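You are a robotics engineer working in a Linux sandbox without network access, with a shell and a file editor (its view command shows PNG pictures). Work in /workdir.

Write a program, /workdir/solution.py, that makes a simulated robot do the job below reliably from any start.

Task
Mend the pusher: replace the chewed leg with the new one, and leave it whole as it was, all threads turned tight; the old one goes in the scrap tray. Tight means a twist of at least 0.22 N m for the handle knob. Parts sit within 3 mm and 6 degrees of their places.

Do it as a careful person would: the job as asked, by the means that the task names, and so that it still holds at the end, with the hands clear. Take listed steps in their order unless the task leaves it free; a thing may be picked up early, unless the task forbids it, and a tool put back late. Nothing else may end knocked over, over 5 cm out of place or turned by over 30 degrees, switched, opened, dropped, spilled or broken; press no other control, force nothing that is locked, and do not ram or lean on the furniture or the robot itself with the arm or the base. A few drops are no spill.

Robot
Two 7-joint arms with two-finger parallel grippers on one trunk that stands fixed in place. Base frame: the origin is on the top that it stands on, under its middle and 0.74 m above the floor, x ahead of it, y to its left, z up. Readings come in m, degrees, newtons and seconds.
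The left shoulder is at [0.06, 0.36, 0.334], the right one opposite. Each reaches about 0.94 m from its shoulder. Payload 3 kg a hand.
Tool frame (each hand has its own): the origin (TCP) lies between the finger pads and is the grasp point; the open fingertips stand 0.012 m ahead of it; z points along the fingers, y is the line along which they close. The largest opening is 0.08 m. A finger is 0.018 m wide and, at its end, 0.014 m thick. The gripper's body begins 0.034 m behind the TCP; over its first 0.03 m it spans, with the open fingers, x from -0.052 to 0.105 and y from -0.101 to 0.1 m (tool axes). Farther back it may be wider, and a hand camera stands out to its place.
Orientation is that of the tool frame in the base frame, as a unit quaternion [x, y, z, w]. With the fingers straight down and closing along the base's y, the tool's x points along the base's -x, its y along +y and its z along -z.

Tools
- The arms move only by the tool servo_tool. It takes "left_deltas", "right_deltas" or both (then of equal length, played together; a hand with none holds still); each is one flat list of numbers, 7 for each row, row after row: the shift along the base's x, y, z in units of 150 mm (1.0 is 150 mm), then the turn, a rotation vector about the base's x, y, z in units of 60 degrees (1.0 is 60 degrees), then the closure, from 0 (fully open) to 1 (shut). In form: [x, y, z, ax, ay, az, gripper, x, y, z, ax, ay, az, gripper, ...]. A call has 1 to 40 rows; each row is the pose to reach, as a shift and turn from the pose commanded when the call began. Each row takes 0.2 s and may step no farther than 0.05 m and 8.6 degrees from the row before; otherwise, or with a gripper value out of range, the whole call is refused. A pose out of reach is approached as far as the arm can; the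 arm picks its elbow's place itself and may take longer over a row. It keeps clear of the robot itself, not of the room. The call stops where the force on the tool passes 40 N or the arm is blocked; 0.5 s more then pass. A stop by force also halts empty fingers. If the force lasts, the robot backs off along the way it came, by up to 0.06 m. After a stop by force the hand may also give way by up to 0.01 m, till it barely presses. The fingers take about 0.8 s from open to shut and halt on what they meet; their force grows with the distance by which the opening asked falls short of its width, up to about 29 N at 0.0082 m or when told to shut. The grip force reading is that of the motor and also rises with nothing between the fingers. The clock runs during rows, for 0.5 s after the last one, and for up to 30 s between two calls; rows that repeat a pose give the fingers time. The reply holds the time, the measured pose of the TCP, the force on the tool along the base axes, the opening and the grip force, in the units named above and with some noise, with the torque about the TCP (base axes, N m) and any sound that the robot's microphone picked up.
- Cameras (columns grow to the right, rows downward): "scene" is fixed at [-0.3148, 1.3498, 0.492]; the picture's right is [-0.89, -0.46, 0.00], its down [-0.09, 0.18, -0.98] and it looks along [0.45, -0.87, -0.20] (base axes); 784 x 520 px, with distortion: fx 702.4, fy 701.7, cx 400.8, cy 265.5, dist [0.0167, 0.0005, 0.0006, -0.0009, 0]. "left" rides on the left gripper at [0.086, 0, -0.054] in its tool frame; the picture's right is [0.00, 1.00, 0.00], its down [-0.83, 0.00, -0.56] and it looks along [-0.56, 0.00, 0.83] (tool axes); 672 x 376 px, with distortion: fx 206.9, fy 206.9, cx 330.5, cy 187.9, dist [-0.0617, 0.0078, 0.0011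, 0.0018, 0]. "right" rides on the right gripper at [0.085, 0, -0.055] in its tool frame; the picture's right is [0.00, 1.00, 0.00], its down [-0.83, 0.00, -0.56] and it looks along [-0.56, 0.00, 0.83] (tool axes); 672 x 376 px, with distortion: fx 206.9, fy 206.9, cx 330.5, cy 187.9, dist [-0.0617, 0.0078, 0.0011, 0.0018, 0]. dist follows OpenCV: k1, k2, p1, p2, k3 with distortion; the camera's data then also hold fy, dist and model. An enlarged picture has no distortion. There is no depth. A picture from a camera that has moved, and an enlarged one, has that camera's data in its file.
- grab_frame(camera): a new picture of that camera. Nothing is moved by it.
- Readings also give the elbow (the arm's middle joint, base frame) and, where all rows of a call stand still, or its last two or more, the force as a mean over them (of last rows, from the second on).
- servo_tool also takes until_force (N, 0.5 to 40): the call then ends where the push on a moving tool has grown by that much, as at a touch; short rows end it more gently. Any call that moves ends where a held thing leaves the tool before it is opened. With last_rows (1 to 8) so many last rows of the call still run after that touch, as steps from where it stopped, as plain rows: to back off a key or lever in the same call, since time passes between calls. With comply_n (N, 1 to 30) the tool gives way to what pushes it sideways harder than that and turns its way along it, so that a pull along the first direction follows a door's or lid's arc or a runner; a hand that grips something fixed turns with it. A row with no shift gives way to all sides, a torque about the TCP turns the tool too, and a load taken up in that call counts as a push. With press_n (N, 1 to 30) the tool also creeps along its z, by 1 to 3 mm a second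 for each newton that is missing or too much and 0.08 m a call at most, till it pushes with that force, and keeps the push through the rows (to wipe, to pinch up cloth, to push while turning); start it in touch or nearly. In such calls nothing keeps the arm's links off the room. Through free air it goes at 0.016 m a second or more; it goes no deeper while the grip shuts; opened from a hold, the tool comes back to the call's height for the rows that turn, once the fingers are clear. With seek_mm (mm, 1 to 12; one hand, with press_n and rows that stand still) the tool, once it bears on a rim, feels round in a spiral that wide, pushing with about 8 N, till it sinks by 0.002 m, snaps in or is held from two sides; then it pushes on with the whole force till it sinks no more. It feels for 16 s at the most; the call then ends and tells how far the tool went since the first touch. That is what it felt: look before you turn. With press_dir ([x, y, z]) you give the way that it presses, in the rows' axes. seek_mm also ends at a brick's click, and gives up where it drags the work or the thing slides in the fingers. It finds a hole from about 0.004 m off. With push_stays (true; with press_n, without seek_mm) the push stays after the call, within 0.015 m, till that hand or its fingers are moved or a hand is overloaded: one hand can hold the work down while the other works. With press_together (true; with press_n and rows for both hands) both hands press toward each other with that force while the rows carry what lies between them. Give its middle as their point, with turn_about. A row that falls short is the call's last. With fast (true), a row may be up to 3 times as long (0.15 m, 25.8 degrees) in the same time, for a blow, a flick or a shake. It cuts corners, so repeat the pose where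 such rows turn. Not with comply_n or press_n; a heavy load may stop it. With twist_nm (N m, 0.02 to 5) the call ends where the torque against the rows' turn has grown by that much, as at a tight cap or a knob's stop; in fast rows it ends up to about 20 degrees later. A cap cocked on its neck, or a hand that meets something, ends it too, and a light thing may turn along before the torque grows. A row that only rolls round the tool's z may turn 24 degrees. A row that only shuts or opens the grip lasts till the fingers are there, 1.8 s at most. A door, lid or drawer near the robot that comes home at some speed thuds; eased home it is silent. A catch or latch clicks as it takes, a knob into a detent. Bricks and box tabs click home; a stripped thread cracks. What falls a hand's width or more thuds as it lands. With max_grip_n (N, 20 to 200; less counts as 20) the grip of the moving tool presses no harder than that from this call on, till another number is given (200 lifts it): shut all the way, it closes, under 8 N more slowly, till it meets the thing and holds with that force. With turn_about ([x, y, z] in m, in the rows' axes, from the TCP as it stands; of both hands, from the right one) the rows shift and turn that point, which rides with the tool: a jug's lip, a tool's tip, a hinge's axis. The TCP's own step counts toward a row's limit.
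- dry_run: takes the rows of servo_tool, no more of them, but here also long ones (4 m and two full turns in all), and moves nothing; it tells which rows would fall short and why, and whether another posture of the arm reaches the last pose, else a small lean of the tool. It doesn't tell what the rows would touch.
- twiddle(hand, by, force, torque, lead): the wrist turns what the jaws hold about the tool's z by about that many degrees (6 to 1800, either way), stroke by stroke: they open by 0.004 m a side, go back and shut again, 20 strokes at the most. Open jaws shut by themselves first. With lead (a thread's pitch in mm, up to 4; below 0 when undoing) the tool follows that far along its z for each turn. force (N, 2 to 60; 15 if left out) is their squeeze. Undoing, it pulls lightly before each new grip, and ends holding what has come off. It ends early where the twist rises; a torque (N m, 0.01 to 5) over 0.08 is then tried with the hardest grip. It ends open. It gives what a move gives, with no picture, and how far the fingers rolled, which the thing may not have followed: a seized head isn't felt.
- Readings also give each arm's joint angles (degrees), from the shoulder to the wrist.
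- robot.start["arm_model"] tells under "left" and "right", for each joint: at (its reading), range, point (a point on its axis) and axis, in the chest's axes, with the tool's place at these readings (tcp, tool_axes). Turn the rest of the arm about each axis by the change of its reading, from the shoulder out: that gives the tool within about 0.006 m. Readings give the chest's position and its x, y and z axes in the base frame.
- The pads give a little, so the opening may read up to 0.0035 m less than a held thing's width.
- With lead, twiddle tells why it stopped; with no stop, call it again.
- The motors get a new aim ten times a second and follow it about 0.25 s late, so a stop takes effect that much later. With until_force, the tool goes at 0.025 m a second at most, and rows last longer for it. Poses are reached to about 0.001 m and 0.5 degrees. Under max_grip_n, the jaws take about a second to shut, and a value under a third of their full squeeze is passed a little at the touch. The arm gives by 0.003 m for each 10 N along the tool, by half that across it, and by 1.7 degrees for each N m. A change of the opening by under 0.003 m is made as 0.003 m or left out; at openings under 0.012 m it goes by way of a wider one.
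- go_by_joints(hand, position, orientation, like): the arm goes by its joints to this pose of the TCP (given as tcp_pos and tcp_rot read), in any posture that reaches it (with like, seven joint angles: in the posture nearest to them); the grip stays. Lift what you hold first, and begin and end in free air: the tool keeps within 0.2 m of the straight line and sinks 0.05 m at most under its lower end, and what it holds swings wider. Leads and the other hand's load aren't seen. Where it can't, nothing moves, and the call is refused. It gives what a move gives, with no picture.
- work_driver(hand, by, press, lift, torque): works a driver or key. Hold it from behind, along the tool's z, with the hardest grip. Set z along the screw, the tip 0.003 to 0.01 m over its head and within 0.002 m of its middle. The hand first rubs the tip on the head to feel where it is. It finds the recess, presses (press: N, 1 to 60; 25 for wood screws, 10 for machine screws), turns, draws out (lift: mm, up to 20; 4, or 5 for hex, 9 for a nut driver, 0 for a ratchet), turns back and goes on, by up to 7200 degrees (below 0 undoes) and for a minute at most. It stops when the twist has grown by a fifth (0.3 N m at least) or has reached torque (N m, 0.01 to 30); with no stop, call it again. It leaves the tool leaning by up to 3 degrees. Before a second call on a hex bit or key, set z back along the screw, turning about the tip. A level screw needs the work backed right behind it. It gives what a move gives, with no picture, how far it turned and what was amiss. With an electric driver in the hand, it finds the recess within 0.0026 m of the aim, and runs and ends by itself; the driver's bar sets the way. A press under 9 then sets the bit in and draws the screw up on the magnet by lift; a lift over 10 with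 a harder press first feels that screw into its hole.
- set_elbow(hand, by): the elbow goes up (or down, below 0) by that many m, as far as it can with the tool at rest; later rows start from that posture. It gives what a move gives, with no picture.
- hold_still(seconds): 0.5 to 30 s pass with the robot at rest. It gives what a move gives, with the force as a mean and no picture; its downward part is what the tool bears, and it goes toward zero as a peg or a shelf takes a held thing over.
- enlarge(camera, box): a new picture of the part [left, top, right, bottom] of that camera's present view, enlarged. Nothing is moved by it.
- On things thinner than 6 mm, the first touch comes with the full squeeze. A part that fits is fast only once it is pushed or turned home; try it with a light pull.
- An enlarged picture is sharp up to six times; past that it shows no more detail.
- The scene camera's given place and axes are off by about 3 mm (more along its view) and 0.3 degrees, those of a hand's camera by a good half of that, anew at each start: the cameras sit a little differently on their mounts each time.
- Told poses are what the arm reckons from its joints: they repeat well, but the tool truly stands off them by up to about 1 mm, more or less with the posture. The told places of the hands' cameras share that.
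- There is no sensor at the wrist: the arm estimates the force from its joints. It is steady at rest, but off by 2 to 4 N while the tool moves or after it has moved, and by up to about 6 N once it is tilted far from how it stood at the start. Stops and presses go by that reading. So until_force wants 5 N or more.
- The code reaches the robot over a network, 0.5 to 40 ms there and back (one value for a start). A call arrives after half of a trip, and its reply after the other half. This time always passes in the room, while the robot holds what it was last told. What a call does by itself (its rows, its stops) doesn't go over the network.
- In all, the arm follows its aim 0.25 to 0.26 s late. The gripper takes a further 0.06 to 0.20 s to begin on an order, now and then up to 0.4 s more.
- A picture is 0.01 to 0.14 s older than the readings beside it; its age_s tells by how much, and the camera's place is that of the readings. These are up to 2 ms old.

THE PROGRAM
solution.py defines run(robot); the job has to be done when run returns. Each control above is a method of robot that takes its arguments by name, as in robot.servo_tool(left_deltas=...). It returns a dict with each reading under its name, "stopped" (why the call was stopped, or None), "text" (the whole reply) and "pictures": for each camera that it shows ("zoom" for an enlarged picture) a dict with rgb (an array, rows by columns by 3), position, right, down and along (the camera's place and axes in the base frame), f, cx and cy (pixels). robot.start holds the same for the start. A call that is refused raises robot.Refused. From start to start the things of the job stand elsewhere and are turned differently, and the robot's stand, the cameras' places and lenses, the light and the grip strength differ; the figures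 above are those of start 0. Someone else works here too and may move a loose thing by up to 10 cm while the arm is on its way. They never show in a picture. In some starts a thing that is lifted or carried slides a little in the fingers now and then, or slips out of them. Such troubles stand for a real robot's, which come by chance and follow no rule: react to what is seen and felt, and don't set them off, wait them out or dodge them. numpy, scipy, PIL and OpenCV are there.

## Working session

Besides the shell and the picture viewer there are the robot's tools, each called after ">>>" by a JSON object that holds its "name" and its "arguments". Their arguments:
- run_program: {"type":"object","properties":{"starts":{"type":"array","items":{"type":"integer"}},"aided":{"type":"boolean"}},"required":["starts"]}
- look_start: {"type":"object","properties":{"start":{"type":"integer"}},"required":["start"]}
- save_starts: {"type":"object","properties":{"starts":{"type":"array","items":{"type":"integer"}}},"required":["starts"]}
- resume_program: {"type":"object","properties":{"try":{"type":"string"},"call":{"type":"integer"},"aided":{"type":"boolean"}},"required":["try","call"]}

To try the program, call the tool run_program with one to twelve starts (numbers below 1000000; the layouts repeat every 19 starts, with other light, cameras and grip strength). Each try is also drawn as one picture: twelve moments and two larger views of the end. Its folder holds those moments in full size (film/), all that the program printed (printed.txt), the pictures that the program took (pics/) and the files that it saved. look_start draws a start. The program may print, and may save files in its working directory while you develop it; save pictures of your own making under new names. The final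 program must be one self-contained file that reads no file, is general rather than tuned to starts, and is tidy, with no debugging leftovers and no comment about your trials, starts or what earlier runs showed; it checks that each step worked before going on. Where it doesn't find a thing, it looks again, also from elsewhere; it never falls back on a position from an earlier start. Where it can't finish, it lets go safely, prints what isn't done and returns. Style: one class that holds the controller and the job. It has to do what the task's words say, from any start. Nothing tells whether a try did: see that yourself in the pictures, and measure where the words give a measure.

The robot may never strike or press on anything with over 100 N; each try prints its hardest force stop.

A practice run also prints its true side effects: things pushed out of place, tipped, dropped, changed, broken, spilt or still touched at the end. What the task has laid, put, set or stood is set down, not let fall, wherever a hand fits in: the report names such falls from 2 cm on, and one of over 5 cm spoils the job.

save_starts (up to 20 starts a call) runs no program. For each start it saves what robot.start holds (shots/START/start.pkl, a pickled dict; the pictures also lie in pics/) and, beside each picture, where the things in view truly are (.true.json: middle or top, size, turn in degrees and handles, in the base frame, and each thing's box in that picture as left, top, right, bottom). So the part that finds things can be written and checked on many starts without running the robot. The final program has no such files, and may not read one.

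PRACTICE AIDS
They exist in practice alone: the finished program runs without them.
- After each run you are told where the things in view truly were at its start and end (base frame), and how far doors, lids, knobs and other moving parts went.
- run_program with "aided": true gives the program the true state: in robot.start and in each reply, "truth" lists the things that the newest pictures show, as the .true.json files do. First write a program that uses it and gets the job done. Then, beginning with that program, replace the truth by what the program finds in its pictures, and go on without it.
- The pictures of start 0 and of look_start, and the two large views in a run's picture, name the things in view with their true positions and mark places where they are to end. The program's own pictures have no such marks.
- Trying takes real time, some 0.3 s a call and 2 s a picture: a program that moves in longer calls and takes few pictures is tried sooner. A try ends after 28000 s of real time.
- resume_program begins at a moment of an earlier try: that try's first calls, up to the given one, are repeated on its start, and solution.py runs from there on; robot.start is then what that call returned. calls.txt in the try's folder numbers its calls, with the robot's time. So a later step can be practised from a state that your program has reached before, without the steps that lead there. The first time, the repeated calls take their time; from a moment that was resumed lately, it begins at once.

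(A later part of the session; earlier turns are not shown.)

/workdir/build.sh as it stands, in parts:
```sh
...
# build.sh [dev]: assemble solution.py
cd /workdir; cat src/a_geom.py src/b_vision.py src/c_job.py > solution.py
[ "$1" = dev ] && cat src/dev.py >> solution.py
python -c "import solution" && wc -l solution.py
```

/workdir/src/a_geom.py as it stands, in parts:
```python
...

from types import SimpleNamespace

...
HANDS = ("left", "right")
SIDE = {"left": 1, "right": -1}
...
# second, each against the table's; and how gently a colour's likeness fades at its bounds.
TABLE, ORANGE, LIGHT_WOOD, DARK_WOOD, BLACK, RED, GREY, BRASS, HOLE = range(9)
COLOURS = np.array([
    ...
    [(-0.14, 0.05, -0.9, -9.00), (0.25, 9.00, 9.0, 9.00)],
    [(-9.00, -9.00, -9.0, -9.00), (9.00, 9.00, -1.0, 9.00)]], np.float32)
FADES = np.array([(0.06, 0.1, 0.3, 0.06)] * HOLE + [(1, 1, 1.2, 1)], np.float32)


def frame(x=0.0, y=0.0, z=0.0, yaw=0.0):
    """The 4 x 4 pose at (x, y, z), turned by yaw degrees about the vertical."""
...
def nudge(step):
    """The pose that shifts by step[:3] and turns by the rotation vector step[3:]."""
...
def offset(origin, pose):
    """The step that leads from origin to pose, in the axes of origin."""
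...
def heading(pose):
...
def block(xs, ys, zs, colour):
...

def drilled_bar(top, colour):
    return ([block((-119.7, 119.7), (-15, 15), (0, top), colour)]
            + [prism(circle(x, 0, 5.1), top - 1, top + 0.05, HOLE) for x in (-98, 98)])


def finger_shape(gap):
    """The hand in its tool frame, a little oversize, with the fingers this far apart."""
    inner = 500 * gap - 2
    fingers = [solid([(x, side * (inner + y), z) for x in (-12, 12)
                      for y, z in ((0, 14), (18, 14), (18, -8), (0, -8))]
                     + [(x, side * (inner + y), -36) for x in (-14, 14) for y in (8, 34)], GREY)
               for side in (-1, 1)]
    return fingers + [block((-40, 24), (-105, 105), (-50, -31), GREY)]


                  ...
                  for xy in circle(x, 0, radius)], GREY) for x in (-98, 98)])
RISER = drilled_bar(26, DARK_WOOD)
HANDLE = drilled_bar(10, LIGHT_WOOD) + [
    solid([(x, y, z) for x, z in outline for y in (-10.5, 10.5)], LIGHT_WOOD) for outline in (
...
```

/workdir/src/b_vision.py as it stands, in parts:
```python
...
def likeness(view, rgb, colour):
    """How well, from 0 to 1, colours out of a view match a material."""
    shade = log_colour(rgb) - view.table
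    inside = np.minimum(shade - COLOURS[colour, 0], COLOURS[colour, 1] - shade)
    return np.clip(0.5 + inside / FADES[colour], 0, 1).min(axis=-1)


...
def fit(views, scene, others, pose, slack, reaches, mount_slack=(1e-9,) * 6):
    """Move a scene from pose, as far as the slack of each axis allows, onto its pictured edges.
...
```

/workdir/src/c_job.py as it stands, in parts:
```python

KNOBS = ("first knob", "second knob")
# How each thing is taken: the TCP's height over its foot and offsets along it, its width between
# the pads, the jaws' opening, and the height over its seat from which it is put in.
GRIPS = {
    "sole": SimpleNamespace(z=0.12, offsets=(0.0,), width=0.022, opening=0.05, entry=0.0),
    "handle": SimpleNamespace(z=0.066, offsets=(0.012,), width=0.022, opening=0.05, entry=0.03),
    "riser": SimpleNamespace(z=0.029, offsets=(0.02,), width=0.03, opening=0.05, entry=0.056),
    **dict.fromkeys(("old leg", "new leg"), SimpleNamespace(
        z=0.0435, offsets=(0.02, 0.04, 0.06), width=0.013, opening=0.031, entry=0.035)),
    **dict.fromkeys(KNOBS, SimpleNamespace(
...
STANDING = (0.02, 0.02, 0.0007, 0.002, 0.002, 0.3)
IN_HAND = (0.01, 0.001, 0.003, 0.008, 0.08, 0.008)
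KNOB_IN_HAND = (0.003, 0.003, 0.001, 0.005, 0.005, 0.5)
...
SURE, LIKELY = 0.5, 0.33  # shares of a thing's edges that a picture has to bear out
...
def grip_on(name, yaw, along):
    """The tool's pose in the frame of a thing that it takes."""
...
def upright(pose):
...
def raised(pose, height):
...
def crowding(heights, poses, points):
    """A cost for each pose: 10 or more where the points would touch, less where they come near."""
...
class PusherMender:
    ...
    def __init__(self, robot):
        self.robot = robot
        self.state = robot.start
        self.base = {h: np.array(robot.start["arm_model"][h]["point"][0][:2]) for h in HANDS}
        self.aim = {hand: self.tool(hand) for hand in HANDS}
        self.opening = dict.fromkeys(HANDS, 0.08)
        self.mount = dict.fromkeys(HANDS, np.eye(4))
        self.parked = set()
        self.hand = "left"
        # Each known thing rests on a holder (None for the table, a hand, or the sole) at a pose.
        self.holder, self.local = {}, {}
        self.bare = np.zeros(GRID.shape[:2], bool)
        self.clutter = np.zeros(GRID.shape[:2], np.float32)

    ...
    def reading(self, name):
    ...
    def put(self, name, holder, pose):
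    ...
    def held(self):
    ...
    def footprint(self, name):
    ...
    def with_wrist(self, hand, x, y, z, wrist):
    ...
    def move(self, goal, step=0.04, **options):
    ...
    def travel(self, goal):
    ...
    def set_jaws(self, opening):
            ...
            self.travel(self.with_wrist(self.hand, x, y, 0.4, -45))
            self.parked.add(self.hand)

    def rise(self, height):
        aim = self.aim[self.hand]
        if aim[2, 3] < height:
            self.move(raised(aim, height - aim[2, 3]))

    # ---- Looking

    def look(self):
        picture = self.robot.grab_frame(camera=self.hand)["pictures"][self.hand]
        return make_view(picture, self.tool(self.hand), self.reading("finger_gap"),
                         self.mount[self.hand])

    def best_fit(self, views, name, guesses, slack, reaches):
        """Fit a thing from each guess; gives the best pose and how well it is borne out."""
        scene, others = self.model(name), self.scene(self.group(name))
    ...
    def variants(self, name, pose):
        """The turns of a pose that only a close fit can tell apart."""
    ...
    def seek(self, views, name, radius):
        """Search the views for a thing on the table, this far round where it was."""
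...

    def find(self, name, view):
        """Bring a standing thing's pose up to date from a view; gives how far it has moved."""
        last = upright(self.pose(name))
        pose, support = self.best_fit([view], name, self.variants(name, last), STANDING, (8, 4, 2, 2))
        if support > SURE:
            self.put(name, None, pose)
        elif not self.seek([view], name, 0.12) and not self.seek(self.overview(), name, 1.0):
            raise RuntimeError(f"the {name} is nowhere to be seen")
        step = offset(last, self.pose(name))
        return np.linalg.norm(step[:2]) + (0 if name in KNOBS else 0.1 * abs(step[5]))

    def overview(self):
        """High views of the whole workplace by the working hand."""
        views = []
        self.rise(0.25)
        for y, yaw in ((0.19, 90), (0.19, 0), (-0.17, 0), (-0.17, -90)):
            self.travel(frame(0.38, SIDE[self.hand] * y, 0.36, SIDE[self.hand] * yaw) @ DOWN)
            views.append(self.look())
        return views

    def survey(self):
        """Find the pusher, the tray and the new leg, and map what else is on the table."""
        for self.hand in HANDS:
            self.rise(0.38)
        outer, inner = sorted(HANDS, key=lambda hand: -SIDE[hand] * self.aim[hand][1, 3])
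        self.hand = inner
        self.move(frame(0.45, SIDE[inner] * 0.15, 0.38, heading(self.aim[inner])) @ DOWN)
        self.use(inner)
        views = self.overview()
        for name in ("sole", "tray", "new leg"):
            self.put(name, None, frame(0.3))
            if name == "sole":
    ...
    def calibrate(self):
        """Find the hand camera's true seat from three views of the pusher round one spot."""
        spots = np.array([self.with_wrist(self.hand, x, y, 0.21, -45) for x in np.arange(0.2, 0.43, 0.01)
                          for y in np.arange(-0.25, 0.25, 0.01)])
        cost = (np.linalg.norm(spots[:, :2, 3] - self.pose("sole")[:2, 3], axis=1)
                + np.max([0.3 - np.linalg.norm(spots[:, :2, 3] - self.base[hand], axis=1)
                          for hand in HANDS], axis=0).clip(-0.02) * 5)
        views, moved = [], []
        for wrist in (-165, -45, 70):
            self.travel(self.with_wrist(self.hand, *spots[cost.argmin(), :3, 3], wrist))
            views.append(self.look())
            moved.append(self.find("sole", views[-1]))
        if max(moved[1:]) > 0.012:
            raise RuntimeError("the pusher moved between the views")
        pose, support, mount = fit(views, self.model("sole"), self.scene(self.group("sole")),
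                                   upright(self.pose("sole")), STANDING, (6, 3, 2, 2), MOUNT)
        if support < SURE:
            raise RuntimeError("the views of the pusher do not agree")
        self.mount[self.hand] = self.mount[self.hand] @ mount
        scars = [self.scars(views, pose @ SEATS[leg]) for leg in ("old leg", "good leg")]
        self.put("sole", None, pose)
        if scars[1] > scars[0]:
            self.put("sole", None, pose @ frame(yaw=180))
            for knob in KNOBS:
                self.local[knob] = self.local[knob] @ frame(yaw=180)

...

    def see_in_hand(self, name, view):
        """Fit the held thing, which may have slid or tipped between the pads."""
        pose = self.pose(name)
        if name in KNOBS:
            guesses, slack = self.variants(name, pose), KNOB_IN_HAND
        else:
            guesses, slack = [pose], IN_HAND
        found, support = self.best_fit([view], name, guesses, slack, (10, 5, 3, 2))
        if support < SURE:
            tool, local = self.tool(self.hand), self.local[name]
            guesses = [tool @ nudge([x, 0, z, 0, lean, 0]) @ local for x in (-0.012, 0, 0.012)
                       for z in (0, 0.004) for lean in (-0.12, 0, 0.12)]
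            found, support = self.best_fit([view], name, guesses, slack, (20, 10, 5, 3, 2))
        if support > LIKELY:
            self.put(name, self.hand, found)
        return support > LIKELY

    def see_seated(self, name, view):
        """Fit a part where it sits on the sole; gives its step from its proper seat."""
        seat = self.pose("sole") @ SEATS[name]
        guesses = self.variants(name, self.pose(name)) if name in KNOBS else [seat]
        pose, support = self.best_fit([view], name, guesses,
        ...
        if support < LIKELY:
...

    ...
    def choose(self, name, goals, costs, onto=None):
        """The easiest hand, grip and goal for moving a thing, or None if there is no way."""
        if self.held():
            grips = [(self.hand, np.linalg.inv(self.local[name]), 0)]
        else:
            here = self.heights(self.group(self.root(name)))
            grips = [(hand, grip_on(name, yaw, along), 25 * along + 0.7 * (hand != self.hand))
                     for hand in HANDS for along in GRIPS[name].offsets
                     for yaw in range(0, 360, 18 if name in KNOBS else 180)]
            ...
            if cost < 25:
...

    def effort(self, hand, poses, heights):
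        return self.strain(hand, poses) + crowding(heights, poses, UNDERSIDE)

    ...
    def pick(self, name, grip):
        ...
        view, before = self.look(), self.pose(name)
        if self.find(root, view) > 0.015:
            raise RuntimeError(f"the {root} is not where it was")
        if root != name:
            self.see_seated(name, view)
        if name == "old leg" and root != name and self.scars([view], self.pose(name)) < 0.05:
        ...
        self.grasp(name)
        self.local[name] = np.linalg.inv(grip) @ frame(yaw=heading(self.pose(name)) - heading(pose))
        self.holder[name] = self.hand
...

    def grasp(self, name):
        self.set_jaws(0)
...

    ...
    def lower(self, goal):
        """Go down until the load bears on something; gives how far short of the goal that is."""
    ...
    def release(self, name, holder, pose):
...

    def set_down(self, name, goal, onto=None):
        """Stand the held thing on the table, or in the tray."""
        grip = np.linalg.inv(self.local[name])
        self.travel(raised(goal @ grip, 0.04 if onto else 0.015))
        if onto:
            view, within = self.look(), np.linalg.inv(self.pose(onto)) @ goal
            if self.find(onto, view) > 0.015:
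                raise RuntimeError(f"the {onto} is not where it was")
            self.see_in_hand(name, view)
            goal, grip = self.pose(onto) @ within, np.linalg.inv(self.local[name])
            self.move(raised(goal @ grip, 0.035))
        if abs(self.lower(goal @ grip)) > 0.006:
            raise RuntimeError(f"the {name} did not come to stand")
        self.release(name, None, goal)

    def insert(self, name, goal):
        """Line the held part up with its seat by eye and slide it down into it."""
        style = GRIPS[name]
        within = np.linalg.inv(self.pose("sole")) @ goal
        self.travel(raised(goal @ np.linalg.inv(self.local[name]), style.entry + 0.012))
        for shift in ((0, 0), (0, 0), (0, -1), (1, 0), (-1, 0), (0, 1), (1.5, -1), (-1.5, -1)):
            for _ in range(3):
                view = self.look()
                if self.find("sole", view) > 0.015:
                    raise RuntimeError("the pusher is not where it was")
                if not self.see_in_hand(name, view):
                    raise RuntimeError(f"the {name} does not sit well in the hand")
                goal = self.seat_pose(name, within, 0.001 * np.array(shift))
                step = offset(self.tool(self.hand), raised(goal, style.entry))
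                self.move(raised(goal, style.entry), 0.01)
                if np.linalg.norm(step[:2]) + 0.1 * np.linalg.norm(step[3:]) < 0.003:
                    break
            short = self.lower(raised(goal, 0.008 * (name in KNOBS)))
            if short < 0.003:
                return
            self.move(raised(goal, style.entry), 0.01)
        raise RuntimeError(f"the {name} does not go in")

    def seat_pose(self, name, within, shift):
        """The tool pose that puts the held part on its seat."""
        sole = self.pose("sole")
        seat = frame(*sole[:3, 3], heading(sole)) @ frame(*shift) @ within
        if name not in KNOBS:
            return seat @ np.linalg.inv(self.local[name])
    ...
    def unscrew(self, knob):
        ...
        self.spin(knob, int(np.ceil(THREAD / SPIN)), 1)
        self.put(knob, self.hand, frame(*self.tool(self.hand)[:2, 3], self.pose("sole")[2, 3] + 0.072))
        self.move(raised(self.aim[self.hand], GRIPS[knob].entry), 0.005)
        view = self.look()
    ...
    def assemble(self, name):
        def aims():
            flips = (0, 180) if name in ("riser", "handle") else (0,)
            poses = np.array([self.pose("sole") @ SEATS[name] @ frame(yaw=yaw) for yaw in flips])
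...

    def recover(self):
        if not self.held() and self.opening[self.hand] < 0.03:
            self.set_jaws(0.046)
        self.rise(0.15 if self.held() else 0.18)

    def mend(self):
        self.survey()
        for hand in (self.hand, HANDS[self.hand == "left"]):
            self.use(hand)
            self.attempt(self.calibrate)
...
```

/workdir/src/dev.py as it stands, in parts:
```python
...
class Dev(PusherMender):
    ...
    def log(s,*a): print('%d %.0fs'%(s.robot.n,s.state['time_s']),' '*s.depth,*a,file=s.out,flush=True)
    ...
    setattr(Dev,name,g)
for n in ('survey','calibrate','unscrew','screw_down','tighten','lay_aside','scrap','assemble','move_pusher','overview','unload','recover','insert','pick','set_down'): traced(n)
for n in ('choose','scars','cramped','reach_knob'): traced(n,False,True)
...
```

View /workdir/tmp/s.png

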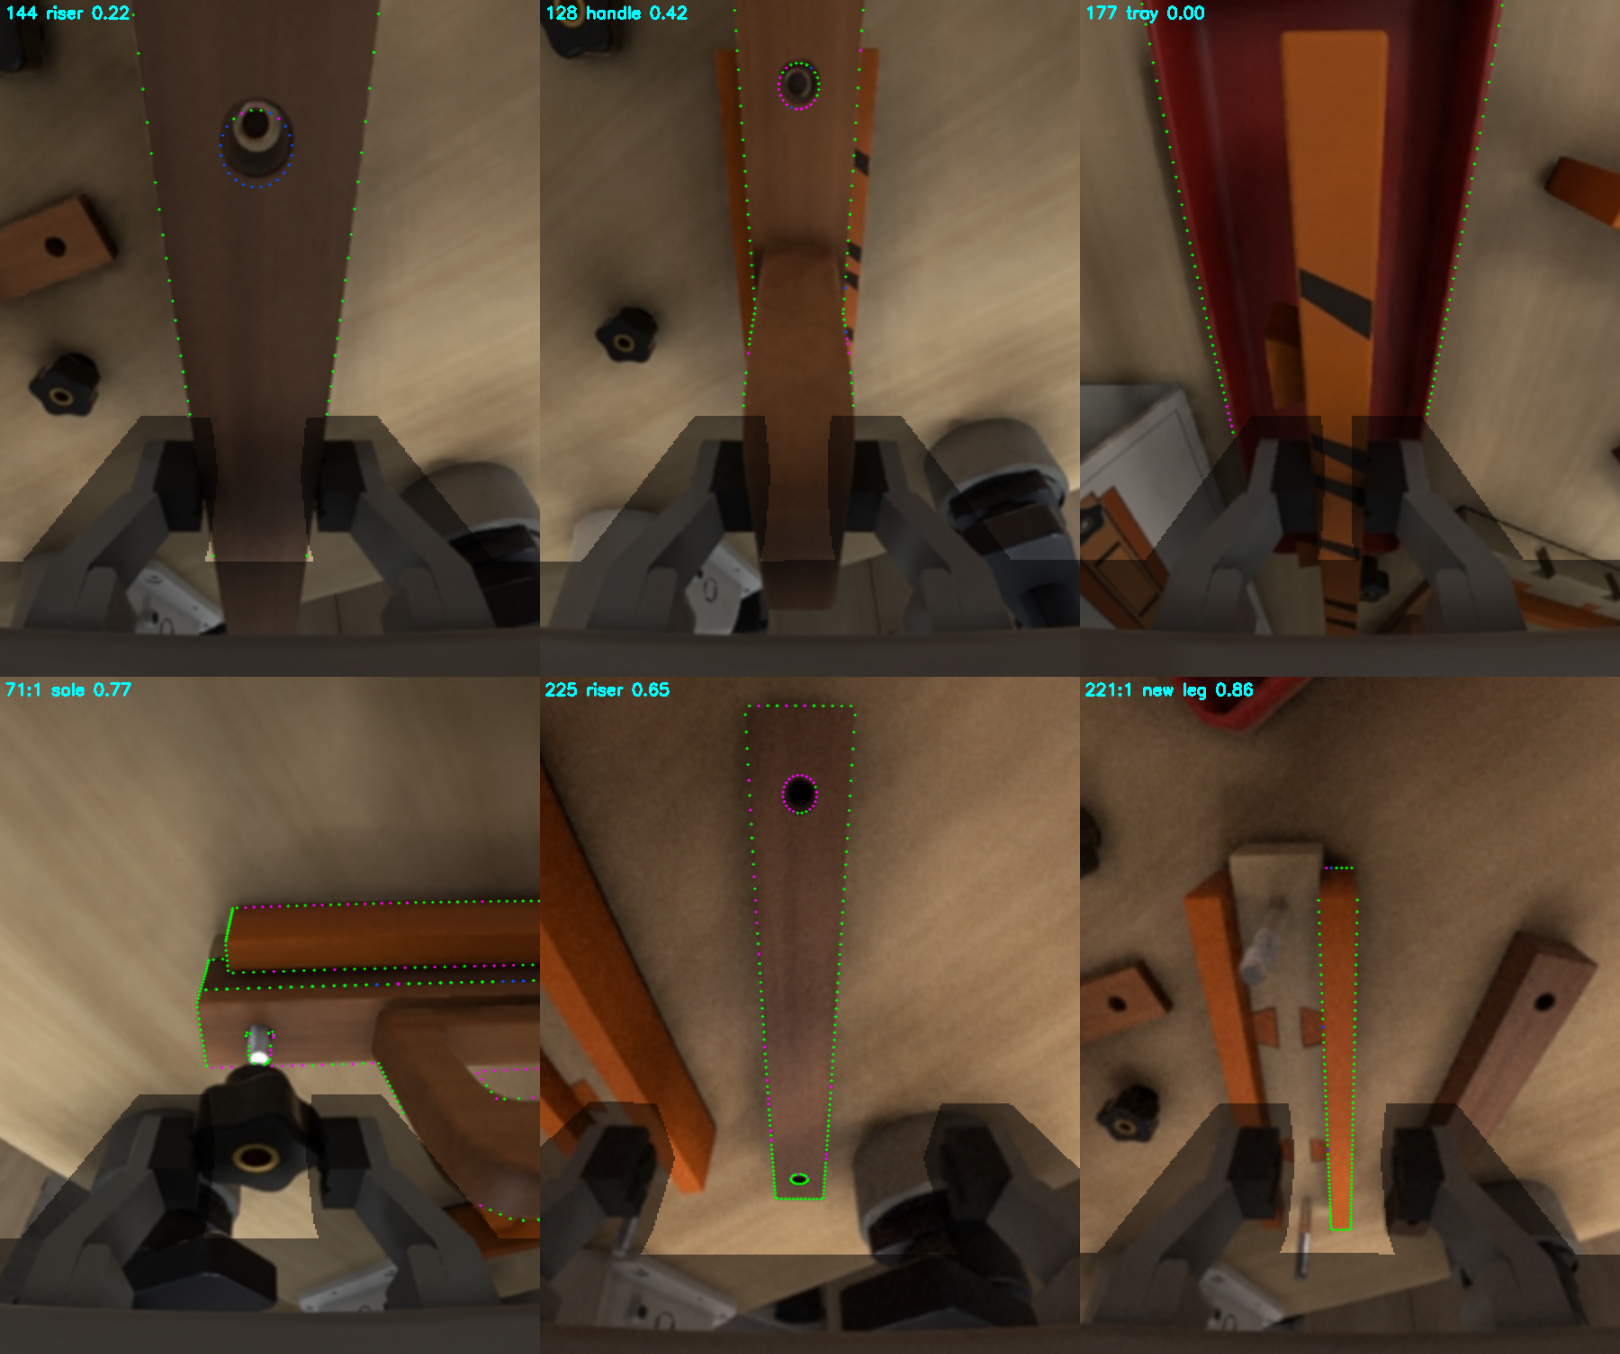

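```bash
cd /workdir && python - <<'E'
def sub(s,a,b):
    assert s.count(a)==1,(s.count(a),a); return s.replace(a,b)
def cut(s,a,b,new):
    i=s.index(a); j=s.index(b,i); return s[:i]+new+s[j:]
s=open('src/a_geom.py').read()
s=sub(s,"GREY, BRASS, HOLE = range(9)","GREY, BRASS = range(8)")
s=sub(s,''',
    [(-9.00, -9.00, -9.0, -9.00), (9.00, 9.00, -1.0, 9.00)]], np.float32)
FADES = np.array([(0.06, 0.1, 0.3, 0.06)] * HOLE + [(1, 1, 1.2, 1)], np.float32)''','''], np.float32)
FADE = np.array([0.06, 0.1, 0.3, 0.06], np.float32)''')
s=cut(s,"def drilled_bar","def finger_shape","")
s=sub(s,"RISER = drilled_bar(26, DARK_WOOD)","RISER = [block((-119.8, 119.8), (-15, 15), (0, 26), DARK_WOOD)]")
s=sub(s,"HANDLE = drilled_bar(10, LIGHT_WOOD) + [","HANDLE = [block((-119.8, 119.8), (-15, 15), (0, 10), LIGHT_WOOD)] + [")
open('src/a_geom.py','w').write(s)
s=open('src/b_vision.py').read()
s=sub(s,"FADES[colour]","FADE")
open('src/b_vision.py','w').write(s)

s=open('src/c_job.py').read()
s=sub(s,'KNOBS = ("first knob", "second knob")\n','KNOBS = ("first knob", "second knob")\nBARS = ("riser", "handle")\n')
s=sub(s,"offsets=(0.012,)","offsets=(0.027,)")
s=sub(s,"z=0.029, offsets=(0.02,)","z=0.029, offsets=(0.034,)")
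s=sub(s,"offsets=(0.02, 0.04, 0.06)","offsets=(0.022, 0.045, 0.065)")
s=sub(s,"IN_HAND = (0.01, 0.001, 0.003, 0.008, 0.08, 0.008)","IN_HAND = (0.004, 0.0007, 0.002, 0.005, 0.03, 0.005)")
s=sub(s,"        self.holder, self.local = {}, {}\n","        self.holder, self.local = {}, {}\n        self.taken = np.eye(4)  # the load's pose in the tool frame when the fingers closed\n")
s=cut(s,"    def find(self, name, view):","    def overview(self):",'''    def find(self, name, view):
        """Bring a standing thing's pose up to date; it is a setback if the thing has moved far."""
        last = upright(self.pose(name))
        pose, support = self.best_fit([view], name, self.variants(name, last), STANDING, (8, 4, 2, 2))
        if support > SURE:
            self.put(name, None, pose)
        elif not self.seek([view], name, 0.12):
            self.hunt(name)
            raise RuntimeError(f"the {name} had to be looked for")
        step = offset(last, self.pose(name))
        if np.linalg.norm(step[:2]) + (0 if name in KNOBS else 0.1 * abs(step[5])) > 0.015:
            raise RuntimeError(f"the {name} is not where it was")

    def hunt(self, name):
        if not self.seek(self.overview(), name, 1.0):
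            raise RuntimeError(f"the {name} is nowhere to be seen")

    def peek(self, name, goal):
        """Look past the load at the thing that it is to go into, from beside its goal."""
        load = self.held()
        above = raised(goal, 0.1 - goal[2, 3]) @ np.linalg.inv(self.taken)
        poses = np.array([above @ frame(0.035, y) for y in (0.06, -0.06)])
        heights = self.heights()
        cost = (self.effort(self.hand, poses, heights)
                + crowding(heights, poses @ self.taken, self.footprint(load)))
        self.travel(poses[cost.argmin()])
        view = self.look()
        self.see_in_hand(load, view)
        self.find(name, view)

''')
s=sub(s,'''        views, moved = [], []
''','''        views = []
''')
s=sub(s,'''            moved.append(self.find("sole", views[-1]))
        if max(moved[1:]) > 0.012:
            raise RuntimeError("the pusher moved between the views")
''','''            self.find("sole", views[-1])
''')
s=cut(s,"    def see_in_hand(","    def see_seated(",'''    def see_in_hand(self, name, view):
        """Fit the held thing, which may have slid or tipped between the pads."""
        tool, slack = self.tool(self.hand), KNOB_IN_HAND if name in KNOBS else IN_HAND
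        guesses = self.variants(name, tool @ self.taken)[:3 if name in KNOBS else 1]
        pose, support = self.best_fit([view], name, guesses, slack, (10, 5, 3, 2))
        if support < SURE:
            guesses = [tool @ nudge([x, 0, z, 0, lean, 0]) @ self.taken for x in (-0.012, 0, 0.012)
                       for z in (0, 0.004) for lean in (-0.12, 0, 0.12)]
            pose, support = self.best_fit([view], name, guesses, slack, (20, 10, 5, 3, 2))
        if support < LIKELY:
            raise RuntimeError(f"the {name} does not sit well in the hand")
        self.put(name, self.hand, pose)

''')
s=sub(s,'''        if self.held():
            grips = [(self.hand, np.linalg.inv(self.local[name]), 0)]
        else:
''','''        offsets = GRIPS[name].offsets[:1 if onto == "sole" else None]
        if self.held():
            grips = [(self.hand, np.linalg.inv(self.local[name]), 0)]
            if onto == "sole" and not self.well_held(name):
                return None
        else:
''')
s=sub(s,"for hand in HANDS for along in GRIPS[name].offsets","for hand in HANDS for along in offsets")
s=sub(s,'''    def effort(self, hand''','''    def well_held(self, name):
        """Whether the load hangs level and near its middle, as it must for a close fit."""
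        local = self.local[name]
        return abs(local[0, 3]) < GRIPS[name].offsets[0] + 0.012 and -local[2, 2] > np.cos(0.06)

    def effort(self, hand''')
s=sub(s,'''        if self.find(root, view) > 0.015:
            raise RuntimeError(f"the {root} is not where it was")
        if root != name:
''','''        self.find(root, view)
        if root != name:
''')
s=cut(s,"        self.local[name] = np.linalg.inv(grip) @ frame(yaw=heading(self.pose(name))","    def grasp(",'''        self.take(name, np.linalg.inv(grip) @ frame(yaw=heading(self.pose(name)) - heading(pose)))
        self.move(raised(self.aim[self.hand], style.entry if root != name else 0.012), 0.008)
        self.see_in_hand(name, self.look())

    def take(self, name, local):
        self.holder[name], self.local[name], self.taken = self.hand, local, local

''')
s=cut(s,"    def set_down(","    def seat_pose(",'''    def set_down(self, name, goal, onto=None):
        """Stand the held thing on the table, or in the tray."""
        if onto:
            within = np.linalg.inv(self.pose(onto)) @ goal
            self.peek(onto, goal)
            goal = upright(self.pose(onto)) @ within
        tool = goal @ np.linalg.inv(self.local[name])
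        self.travel(raised(tool, 0.04 if onto else 0.015))
        if abs(self.lower(tool)) > 0.006:
            raise RuntimeError(f"the {name} did not come to stand")
        self.release(name, None, goal)

    def insert(self, name, goal):
        """Line the held part up with its seat by eye and slide it down into it."""
        style = GRIPS[name]
        within = np.linalg.inv(self.pose("sole")) @ goal
        for shift in ((0, 0), (0, 0), (0, -1), (1, 0), (-1, 0), (0, 1), (1.5, -1), (-1.5, -1)):
            if name in BARS:
                self.peek("sole", self.pose("sole") @ within)
            self.travel(raised(self.seat_pose(name, within, shift), style.entry + 0.004))
            for _ in range(3):
                view = self.look()
                self.see_in_hand(name, view)
                if not self.well_held(name):
                    raise RuntimeError(f"the {name} has shifted in the fingers")
                if name not in BARS:
                    self.find("sole", view)
                goal = self.seat_pose(name, within, shift)
                step = offset(self.tool(self.hand), raised(goal, style.entry))
                self.move(raised(goal, style.entry), 0.01)
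                if np.linalg.norm(step[:2]) + 0.1 * np.linalg.norm(step[3:]) < 0.003:
                    break
            if abs(self.lower(raised(goal, 0.008 * (name in KNOBS)))) < 0.003:
                return
            self.move(raised(goal, style.entry), 0.01)
        raise RuntimeError(f"the {name} does not go in")

''')
s=sub(s,'''        sole = self.pose("sole")
        seat = frame(*sole[:3, 3], heading(sole)) @ frame(*shift) @ within
''','''        seat = upright(self.pose("sole")) @ frame(*0.001 * np.array(shift)) @ within
''')
s=sub(s,'"""The tool pose that puts the held part on its seat."""','"""The tool pose that puts the held part on its seat, or so many mm beside it."""')
s=sub(s,'''        if self.find("sole", view) > 0.015:
            raise RuntimeError("the pusher is not where it was")
        self.see_seated(knob, view)''','''        self.find("sole", view)
        self.see_seated(knob, view)''')
s=sub(s,'''        self.put(knob, self.hand, frame(*self.tool(self.hand)[:2, 3], self.pose("sole")[2, 3] + 0.072))
''','''        self.take(knob, np.linalg.inv(grip_on(knob, 0, 0)))
''')
s=sub(s,'(0, 180) if name in ("riser", "handle") else','(0, 180) if name in BARS else')
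s=cut(s,"    def recover(self):","    def mend(self):",'''    def recover(self):
        """Get the hand up into free air, and the arm back into its natural posture."""
        if not self.held() and self.opening[self.hand] < 0.03:
            self.set_jaws(0.046)
        self.rise(0.15 if self.held() else 0.18)
        if abs(self.reading("joint angles")[2]) > 60:
            self.untwist()

''')
s=sub(s,'''    # ---- Looking
''','''    def untwist(self):
        hand = self.hand
        with suppress(RuntimeError):
            self.rise(0.3)
        x, y = self.base[hand] + (0.33, -SIDE[hand] * 0.12)
        goal = self.with_wrist(hand, x, y, 0.38, -45)
        with suppress(self.robot.Refused):
            self.state = self.robot.go_by_joints(
                hand=hand, position=goal[:3, 3].tolist(), like=[20, -25, 0, 140, 0, 70, -45],
                orientation=Rotation.from_matrix(goal[:3, :3]).as_quat().tolist())
            self.aim[hand] = self.tool(hand)

    # ---- Looking
''')
open('src/c_job.py','w').write(s)
s=open('src/a_geom.py').read()
s=sub(s,"from types import","from contextlib import suppress\nfrom types import")
open('src/a_geom.py','w').write(s)
s=open('src/dev.py').read()
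s=sub(s,"'overview','unload'","'overview','peek','untwist','unload'")
open('src/dev.py','w').write(s)
E
./build.sh dev
cat > ed.py <<'E'
def sub(s,a,b):
    assert s.count(a)==1,(s.count(a),a); return s.replace(a,b)
def cut(s,a,b,new):
    assert s.count(a)==1,(s.count(a),a)
    i=s.index(a); j=s.index(b,i); return s[:i]+new+s[j:]
E
cat > lg.sh <<'E'
#!/bin/bash
# lg.sh run from to : trace lines of calls from..to
grep -v "^ \|^Trace\|^$" /workdir/runs/$1/log.txt | awk -v a=${2:-0} -v b=${3:-99999} '$1>=a && $1<=b' | sed 's/ tilt 0$//; s/stopped in row \([0-9]*\) ([a-z]* hand): /r\1 /; s/the force on the tool changed by as[ a-z]*/touch /' | cut -c1-${W:-150}
E
chmod +x lg.sh
```

```text
1300 solution.py
```

>>> {"name": "run_program", "arguments": {"starts": [13,0,2,3], "aided": true}}

```text
start 13: the program ran to its end; ended at 636 s after 378 calls; force stops 0; side effects: none; picture: runs/023_start13/film.png
truly, at the start (base frame, m): pusher sole middle [0.363, 0.052, 0.039], turned -132.0 degrees; leg middle [0.129, -0.098, 0.022], turned 168.0 degrees; leg middle [0.377, 0.04, 0.022], turned 48.0 degrees; riser middle [0.363, 0.052, 0.041], turned -132.0 degrees; pusher handle middle [0.363, 0.052, 0.092], turned -132.0 degrees; handle knob middle [0.429, 0.124, 0.076], turned -132.0 degrees; handle knob middle [0.297, -0.022, 0.076], turned -132.0 degrees; chewed leg middle [0.35, 0.063, 0.022], turned -132.0 degrees; scrap top [0.32, -0.352, 0.004], turned 94.0 degrees; pusher leaflet middle [0.58, 0.022, 0.133], turned -90.0 degrees; scrap tray middle [0.32, -0.352, 0.015], turned 94.0 degrees; clamp knob middle [0.4, 0.352, 0.013], turned -70.0 degrees; clamp knob middle [0.4, 0.427, 0.013], turned -90.0 degrees
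truly, at the end (base frame, m): pusher sole middle [0.369, 0.051, 0.039], turned -131.0 degrees; leg middle [0.355, 0.063, 0.022], turned -131.0 degrees; leg middle [0.382, 0.039, 0.022], turned 49.0 degrees; riser middle [0.369, 0.051, 0.041], turned -131.0 degrees; pusher handle middle [0.369, 0.051, 0.092], turned -130.0 degrees; handle knob middle [0.433, 0.125, 0.076], turned -10.0 degrees; handle knob middle [0.181, 0.021, 0.013], turned 87.0 degrees; chewed leg middle [0.321, -0.354, 0.026], turned -86.0 degrees; scrap top [0.32, -0.352, 0.004], turned 94.0 degrees; pusher leaflet middle [0.58, 0.022, 0.133], turned -90.0 degrees; feather middle [0.308, 0.368, 0.008], turned -90.0 degrees; feather middle [0.225, 0.367, 0.008], turned -88.0 degrees
tighten first knob: the left hand was stopped: None
tighten first knob: the left hand was stopped: None
tighten first knob: the left hand was stopped: None
tighten first knob: the left hand was stopped: None
tighten first knob: the left hand was stopped: None
tighten first knob: the left hand was stopped: None
FAILED olution.py", line 1267, in servo
    try: return super().servo(poses,openings,**o)
                ~~~~~~~~~~~~~^^^^^^^^^^^^^^^^^^^^
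  File "solution.py", line 609, in servo
    raise RuntimeError(f"the {hand} hand was stopped: {self.state['stopped']}")
RuntimeError: the left hand was stopped: None

start 0: the program ran to its end; ended at 582 s after 357 calls; force stops 0; side effects: none; picture: runs/023_start0/film.png
truly, at the start (base frame, m): pusher sole middle [0.34, 0.081, 0.039], turned -37.0 degrees; leg middle [0.125, -0.07, 0.022], turned 67.0 degrees; leg middle [0.35, 0.095, 0.022], turned 143.0 degrees; riser middle [0.34, 0.081, 0.041], turned -37.0 degrees; pusher handle middle [0.34, 0.081, 0.092], turned -37.0 degrees; handle knob middle [0.262, 0.139, 0.076], turned -37.0 degrees; handle knob middle [0.419, 0.021, 0.076], turned -37.0 degrees; chewed leg middle [0.329, 0.067, 0.022], turned -37.0 degrees; scrap top [0.455, -0.17, 0.004], turned -90.0 degrees; pusher leaflet middle [0.621, 0.083, 0.133], turned -92.0 degrees; clamp knob middle [0.45, 0.402, 0.013], turned -70.0 degrees; feather middle [0.358, 0.418, 0.008], turned -90.0 degrees; clamp knob middle [0.45, 0.477, 0.013], turned -90.0 degrees; feather middle [0.359, 0.466, 0.008], turned -93.0 degrees; feather middle [0.275, 0.417, 0.008], turned -88.0 degrees; scrap tray middle [0.455, -0.17, 0.015], turned -90.0 degrees
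truly, at the end (base frame, m): pusher sole middle [0.342, 0.081, 0.039], turned -33.0 degrees; leg middle [0.332, 0.066, 0.022], turned -33.0 degrees; leg middle [0.352, 0.096, 0.022], turned 146.0 degrees; riser middle [0.342, 0.081, 0.041], turned -33.0 degrees; pusher handle middle [0.341, 0.081, 0.092], turned -33.0 degrees; handle knob middle [0.259, 0.135, 0.076], turned 162.0 degrees; handle knob middle [0.34, -0.08, 0.013], turned -176.0 degrees; chewed leg middle [0.457, -0.17, 0.026], turned -90.0 degrees; scrap top [0.455, -0.17, 0.004], turned -90.0 degrees; feather middle [0.275, 0.417, 0.008], turned -88.0 degrees; feather middle [0.358, 0.418, 0.008], turned -90.0 degrees; clamp knob middle [0.45, 0.402, 0.013], turned -70.0 degrees; feather middle [0.276, 0.465, 0.008], turned -91.0 degrees; feather middle [0.359, 0.466, 0.008], turned -93.0 degrees; pusher leaflet middle [0.621, 0.083, 0.133], turned -92.0 degrees; scrap tray middle [0.455, -0.17, 0.015], turned -90.0 degrees
tighten first knob: the right hand was stopped: None
tighten first knob: the right hand was stopped: None
tighten first knob: the right hand was stopped: None
tighten first knob: the right hand was stopped: None
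tighten first knob: the right hand was stopped: None
tighten first knob: the right hand was stopped: None
FAILED lution.py", line 1267, in servo
    try: return super().servo(poses,openings,**o)
                ~~~~~~~~~~~~~^^^^^^^^^^^^^^^^^^^^
  File "solution.py", line 609, in servo
    raise RuntimeError(f"the {hand} hand was stopped: {self.state['stopped']}")
RuntimeError: the right hand was stopped: None

start 2: the program ran to its end; ended at 590 s after 355 calls; force stops 0; side effects: none; picture: runs/023_start2/film.png
truly, at the start (base frame, m): pusher sole middle [0.226, 0.037, 0.039], turned -34.0 degrees; leg middle [0.219, -0.221, 0.022], turned -13.0 degrees; leg middle [0.236, 0.052, 0.022], turned 146.0 degrees; pusher handle middle [0.226, 0.037, 0.092], turned -34.0 degrees; handle knob middle [0.146, 0.092, 0.076], turned -34.0 degrees; handle knob middle [0.308, -0.018, 0.076], turned -34.0 degrees; chewed leg middle [0.216, 0.023, 0.022], turned -34.0 degrees; scrap top [0.405, -0.17, 0.004], turned -90.0 degrees; pusher leaflet middle [0.571, 0.06, 0.133], turned -89.0 degrees; scrap tray middle [0.405, -0.17, 0.015], turned -90.0 degrees; clamp knob middle [0.4, 0.402, 0.013], turned -70.0 degrees; clamp knob middle [0.4, 0.477, 0.013], turned -90.0 degrees; feather middle [0.308, 0.418, 0.008], turned -90.0 degrees; feather middle [0.309, 0.466, 0.008], turned -93.0 degrees; spacer middle [0.395, 0.545, 0.014], turned -90.0 degrees; feather middle [0.225, 0.417, 0.008], turned -88.0 degrees
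truly, at the end (base frame, m): pusher sole middle [0.228, 0.043, 0.039], turned -30.0 degrees; leg middle [0.219, 0.027, 0.022], turned -30.0 degrees; leg middle [0.237, 0.058, 0.022], turned 150.0 degrees; riser middle [0.228, 0.043, 0.041], turned -30.0 degrees; pusher handle middle [0.228, 0.043, 0.092], turned -30.0 degrees; handle knob middle [0.142, 0.091, 0.076], turned 149.0 degrees; handle knob middle [0.38, 0.04, 0.013], turned -177.0 degrees; chewed leg middle [0.407, -0.169, 0.026], turned -90.0 degrees; scrap top [0.405, -0.17, 0.004], turned -90.0 degrees; feather middle [0.225, 0.417, 0.008], turned -88.0 degrees; feather middle [0.308, 0.418, 0.008], turned -90.0 degrees; scrap tray middle [0.405, -0.17, 0.015], turned -90.0 degrees; feather middle [0.226, 0.465, 0.008], turned -91.0 degrees; clamp knob middle [0.4, 0.402, 0.013], turned -70.0 degrees; feather middle [0.309, 0.466, 0.008], turned -93.0 degrees; pusher leaflet middle [0.571, 0.06, 0.133], turned -89.0 degrees
tighten first knob: the right hand was stopped: None
tighten first knob: the right hand was stopped: None
tighten first knob: the right hand was stopped: None
tighten first knob: the right hand was stopped: None
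tighten first knob: the right hand was stopped: None
tighten first knob: the right hand was stopped: None
FAILED lution.py", line 1267, in servo
    try: return super().servo(poses,openings,**o)
                ~~~~~~~~~~~~~^^^^^^^^^^^^^^^^^^^^
  File "solution.py", line 609, in servo
    raise RuntimeError(f"the {hand} hand was stopped: {self.state['stopped']}")
RuntimeError: the right hand was stopped: None

start 3: the program ran to its end; ended at 138 s after 102 calls; force stops 10, the hardest at 52 N; side effects: none; picture: runs/023_start3/film.png
truly, at the start (base frame, m): pusher sole middle [0.172, -0.029, 0.039], turned -106.0 degrees; leg middle [0.358, -0.131, 0.022], turned -83.0 degrees; leg middle [0.189, -0.034, 0.022], turned 74.0 degrees; riser middle [0.172, -0.029, 0.041], turned -106.0 degrees; pusher handle middle [0.172, -0.029, 0.092], turned -106.0 degrees; handle knob middle [0.199, 0.064, 0.076], turned -106.0 degrees; handle knob middle [0.144, -0.124, 0.076], turned -106.0 degrees; chewed leg middle [0.155, -0.024, 0.022], turned -106.0 degrees; scrap top [0.406, 0.144, 0.004], turned 54.0 degrees; pusher leaflet middle [0.634, 0.05, 0.133], turned -90.0 degrees; clamp knob middle [0.45, 0.402, 0.013], turned -70.0 degrees; scrap tray middle [0.406, 0.144, 0.015], turned 54.0 degrees; clamp knob middle [0.45, 0.477, 0.013], turned -90.0 degrees; feather middle [0.358, 0.418, 0.008], turned -90.0 degrees; feather middle [0.359, 0.466, 0.008], turned -93.0 degrees
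truly, at the end (base frame, m): pusher sole middle [0.174, -0.027, 0.039], turned -106.0 degrees; leg middle [0.358, -0.131, 0.022], turned -83.0 degrees; leg middle [0.191, -0.032, 0.022], turned 74.0 degrees; riser middle [0.174, -0.027, 0.041], turned -106.0 degrees; pusher handle middle [0.174, -0.027, 0.092], turned -106.0 degrees; handle knob middle [0.202, 0.067, 0.077], turned -22.0 degrees; handle knob middle [0.146, -0.122, 0.076], turned -106.0 degrees; chewed leg middle [0.157, -0.022, 0.022], turned -106.0 degrees; scrap top [0.406, 0.144, 0.004], turned 54.0 degrees; scrap tray middle [0.406, 0.144, 0.015], turned 54.0 degrees; feather middle [0.358, 0.418, 0.008], turned -90.0 degrees; pusher leaflet middle [0.634, 0.05, 0.133], turned -90.0 degrees; clamp knob middle [0.45, 0.402, 0.013], turned -70.0 degrees; feather middle [0.359, 0.466, 0.008], turned -93.0 degrees
unscrew first knob: the left hand was stopped: None
unscrew first knob: the left hand was stopped: None
unscrew first knob: the left hand was stopped: None
unscrew first knob: the left hand was stopped: None
unscrew first knob: the left hand was stopped: None
unscrew first knob: the left hand was stopped: None
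FAILED olution.py", line 1267, in servo
    try: return super().servo(poses,openings,**o)
                ~~~~~~~~~~~~~^^^^^^^^^^^^^^^^^^^^
  File "solution.py", line 609, in servo
    raise RuntimeError(f"the {hand} hand was stopped: {self.state['stopped']}")
RuntimeError: the left hand was stopped: None
```

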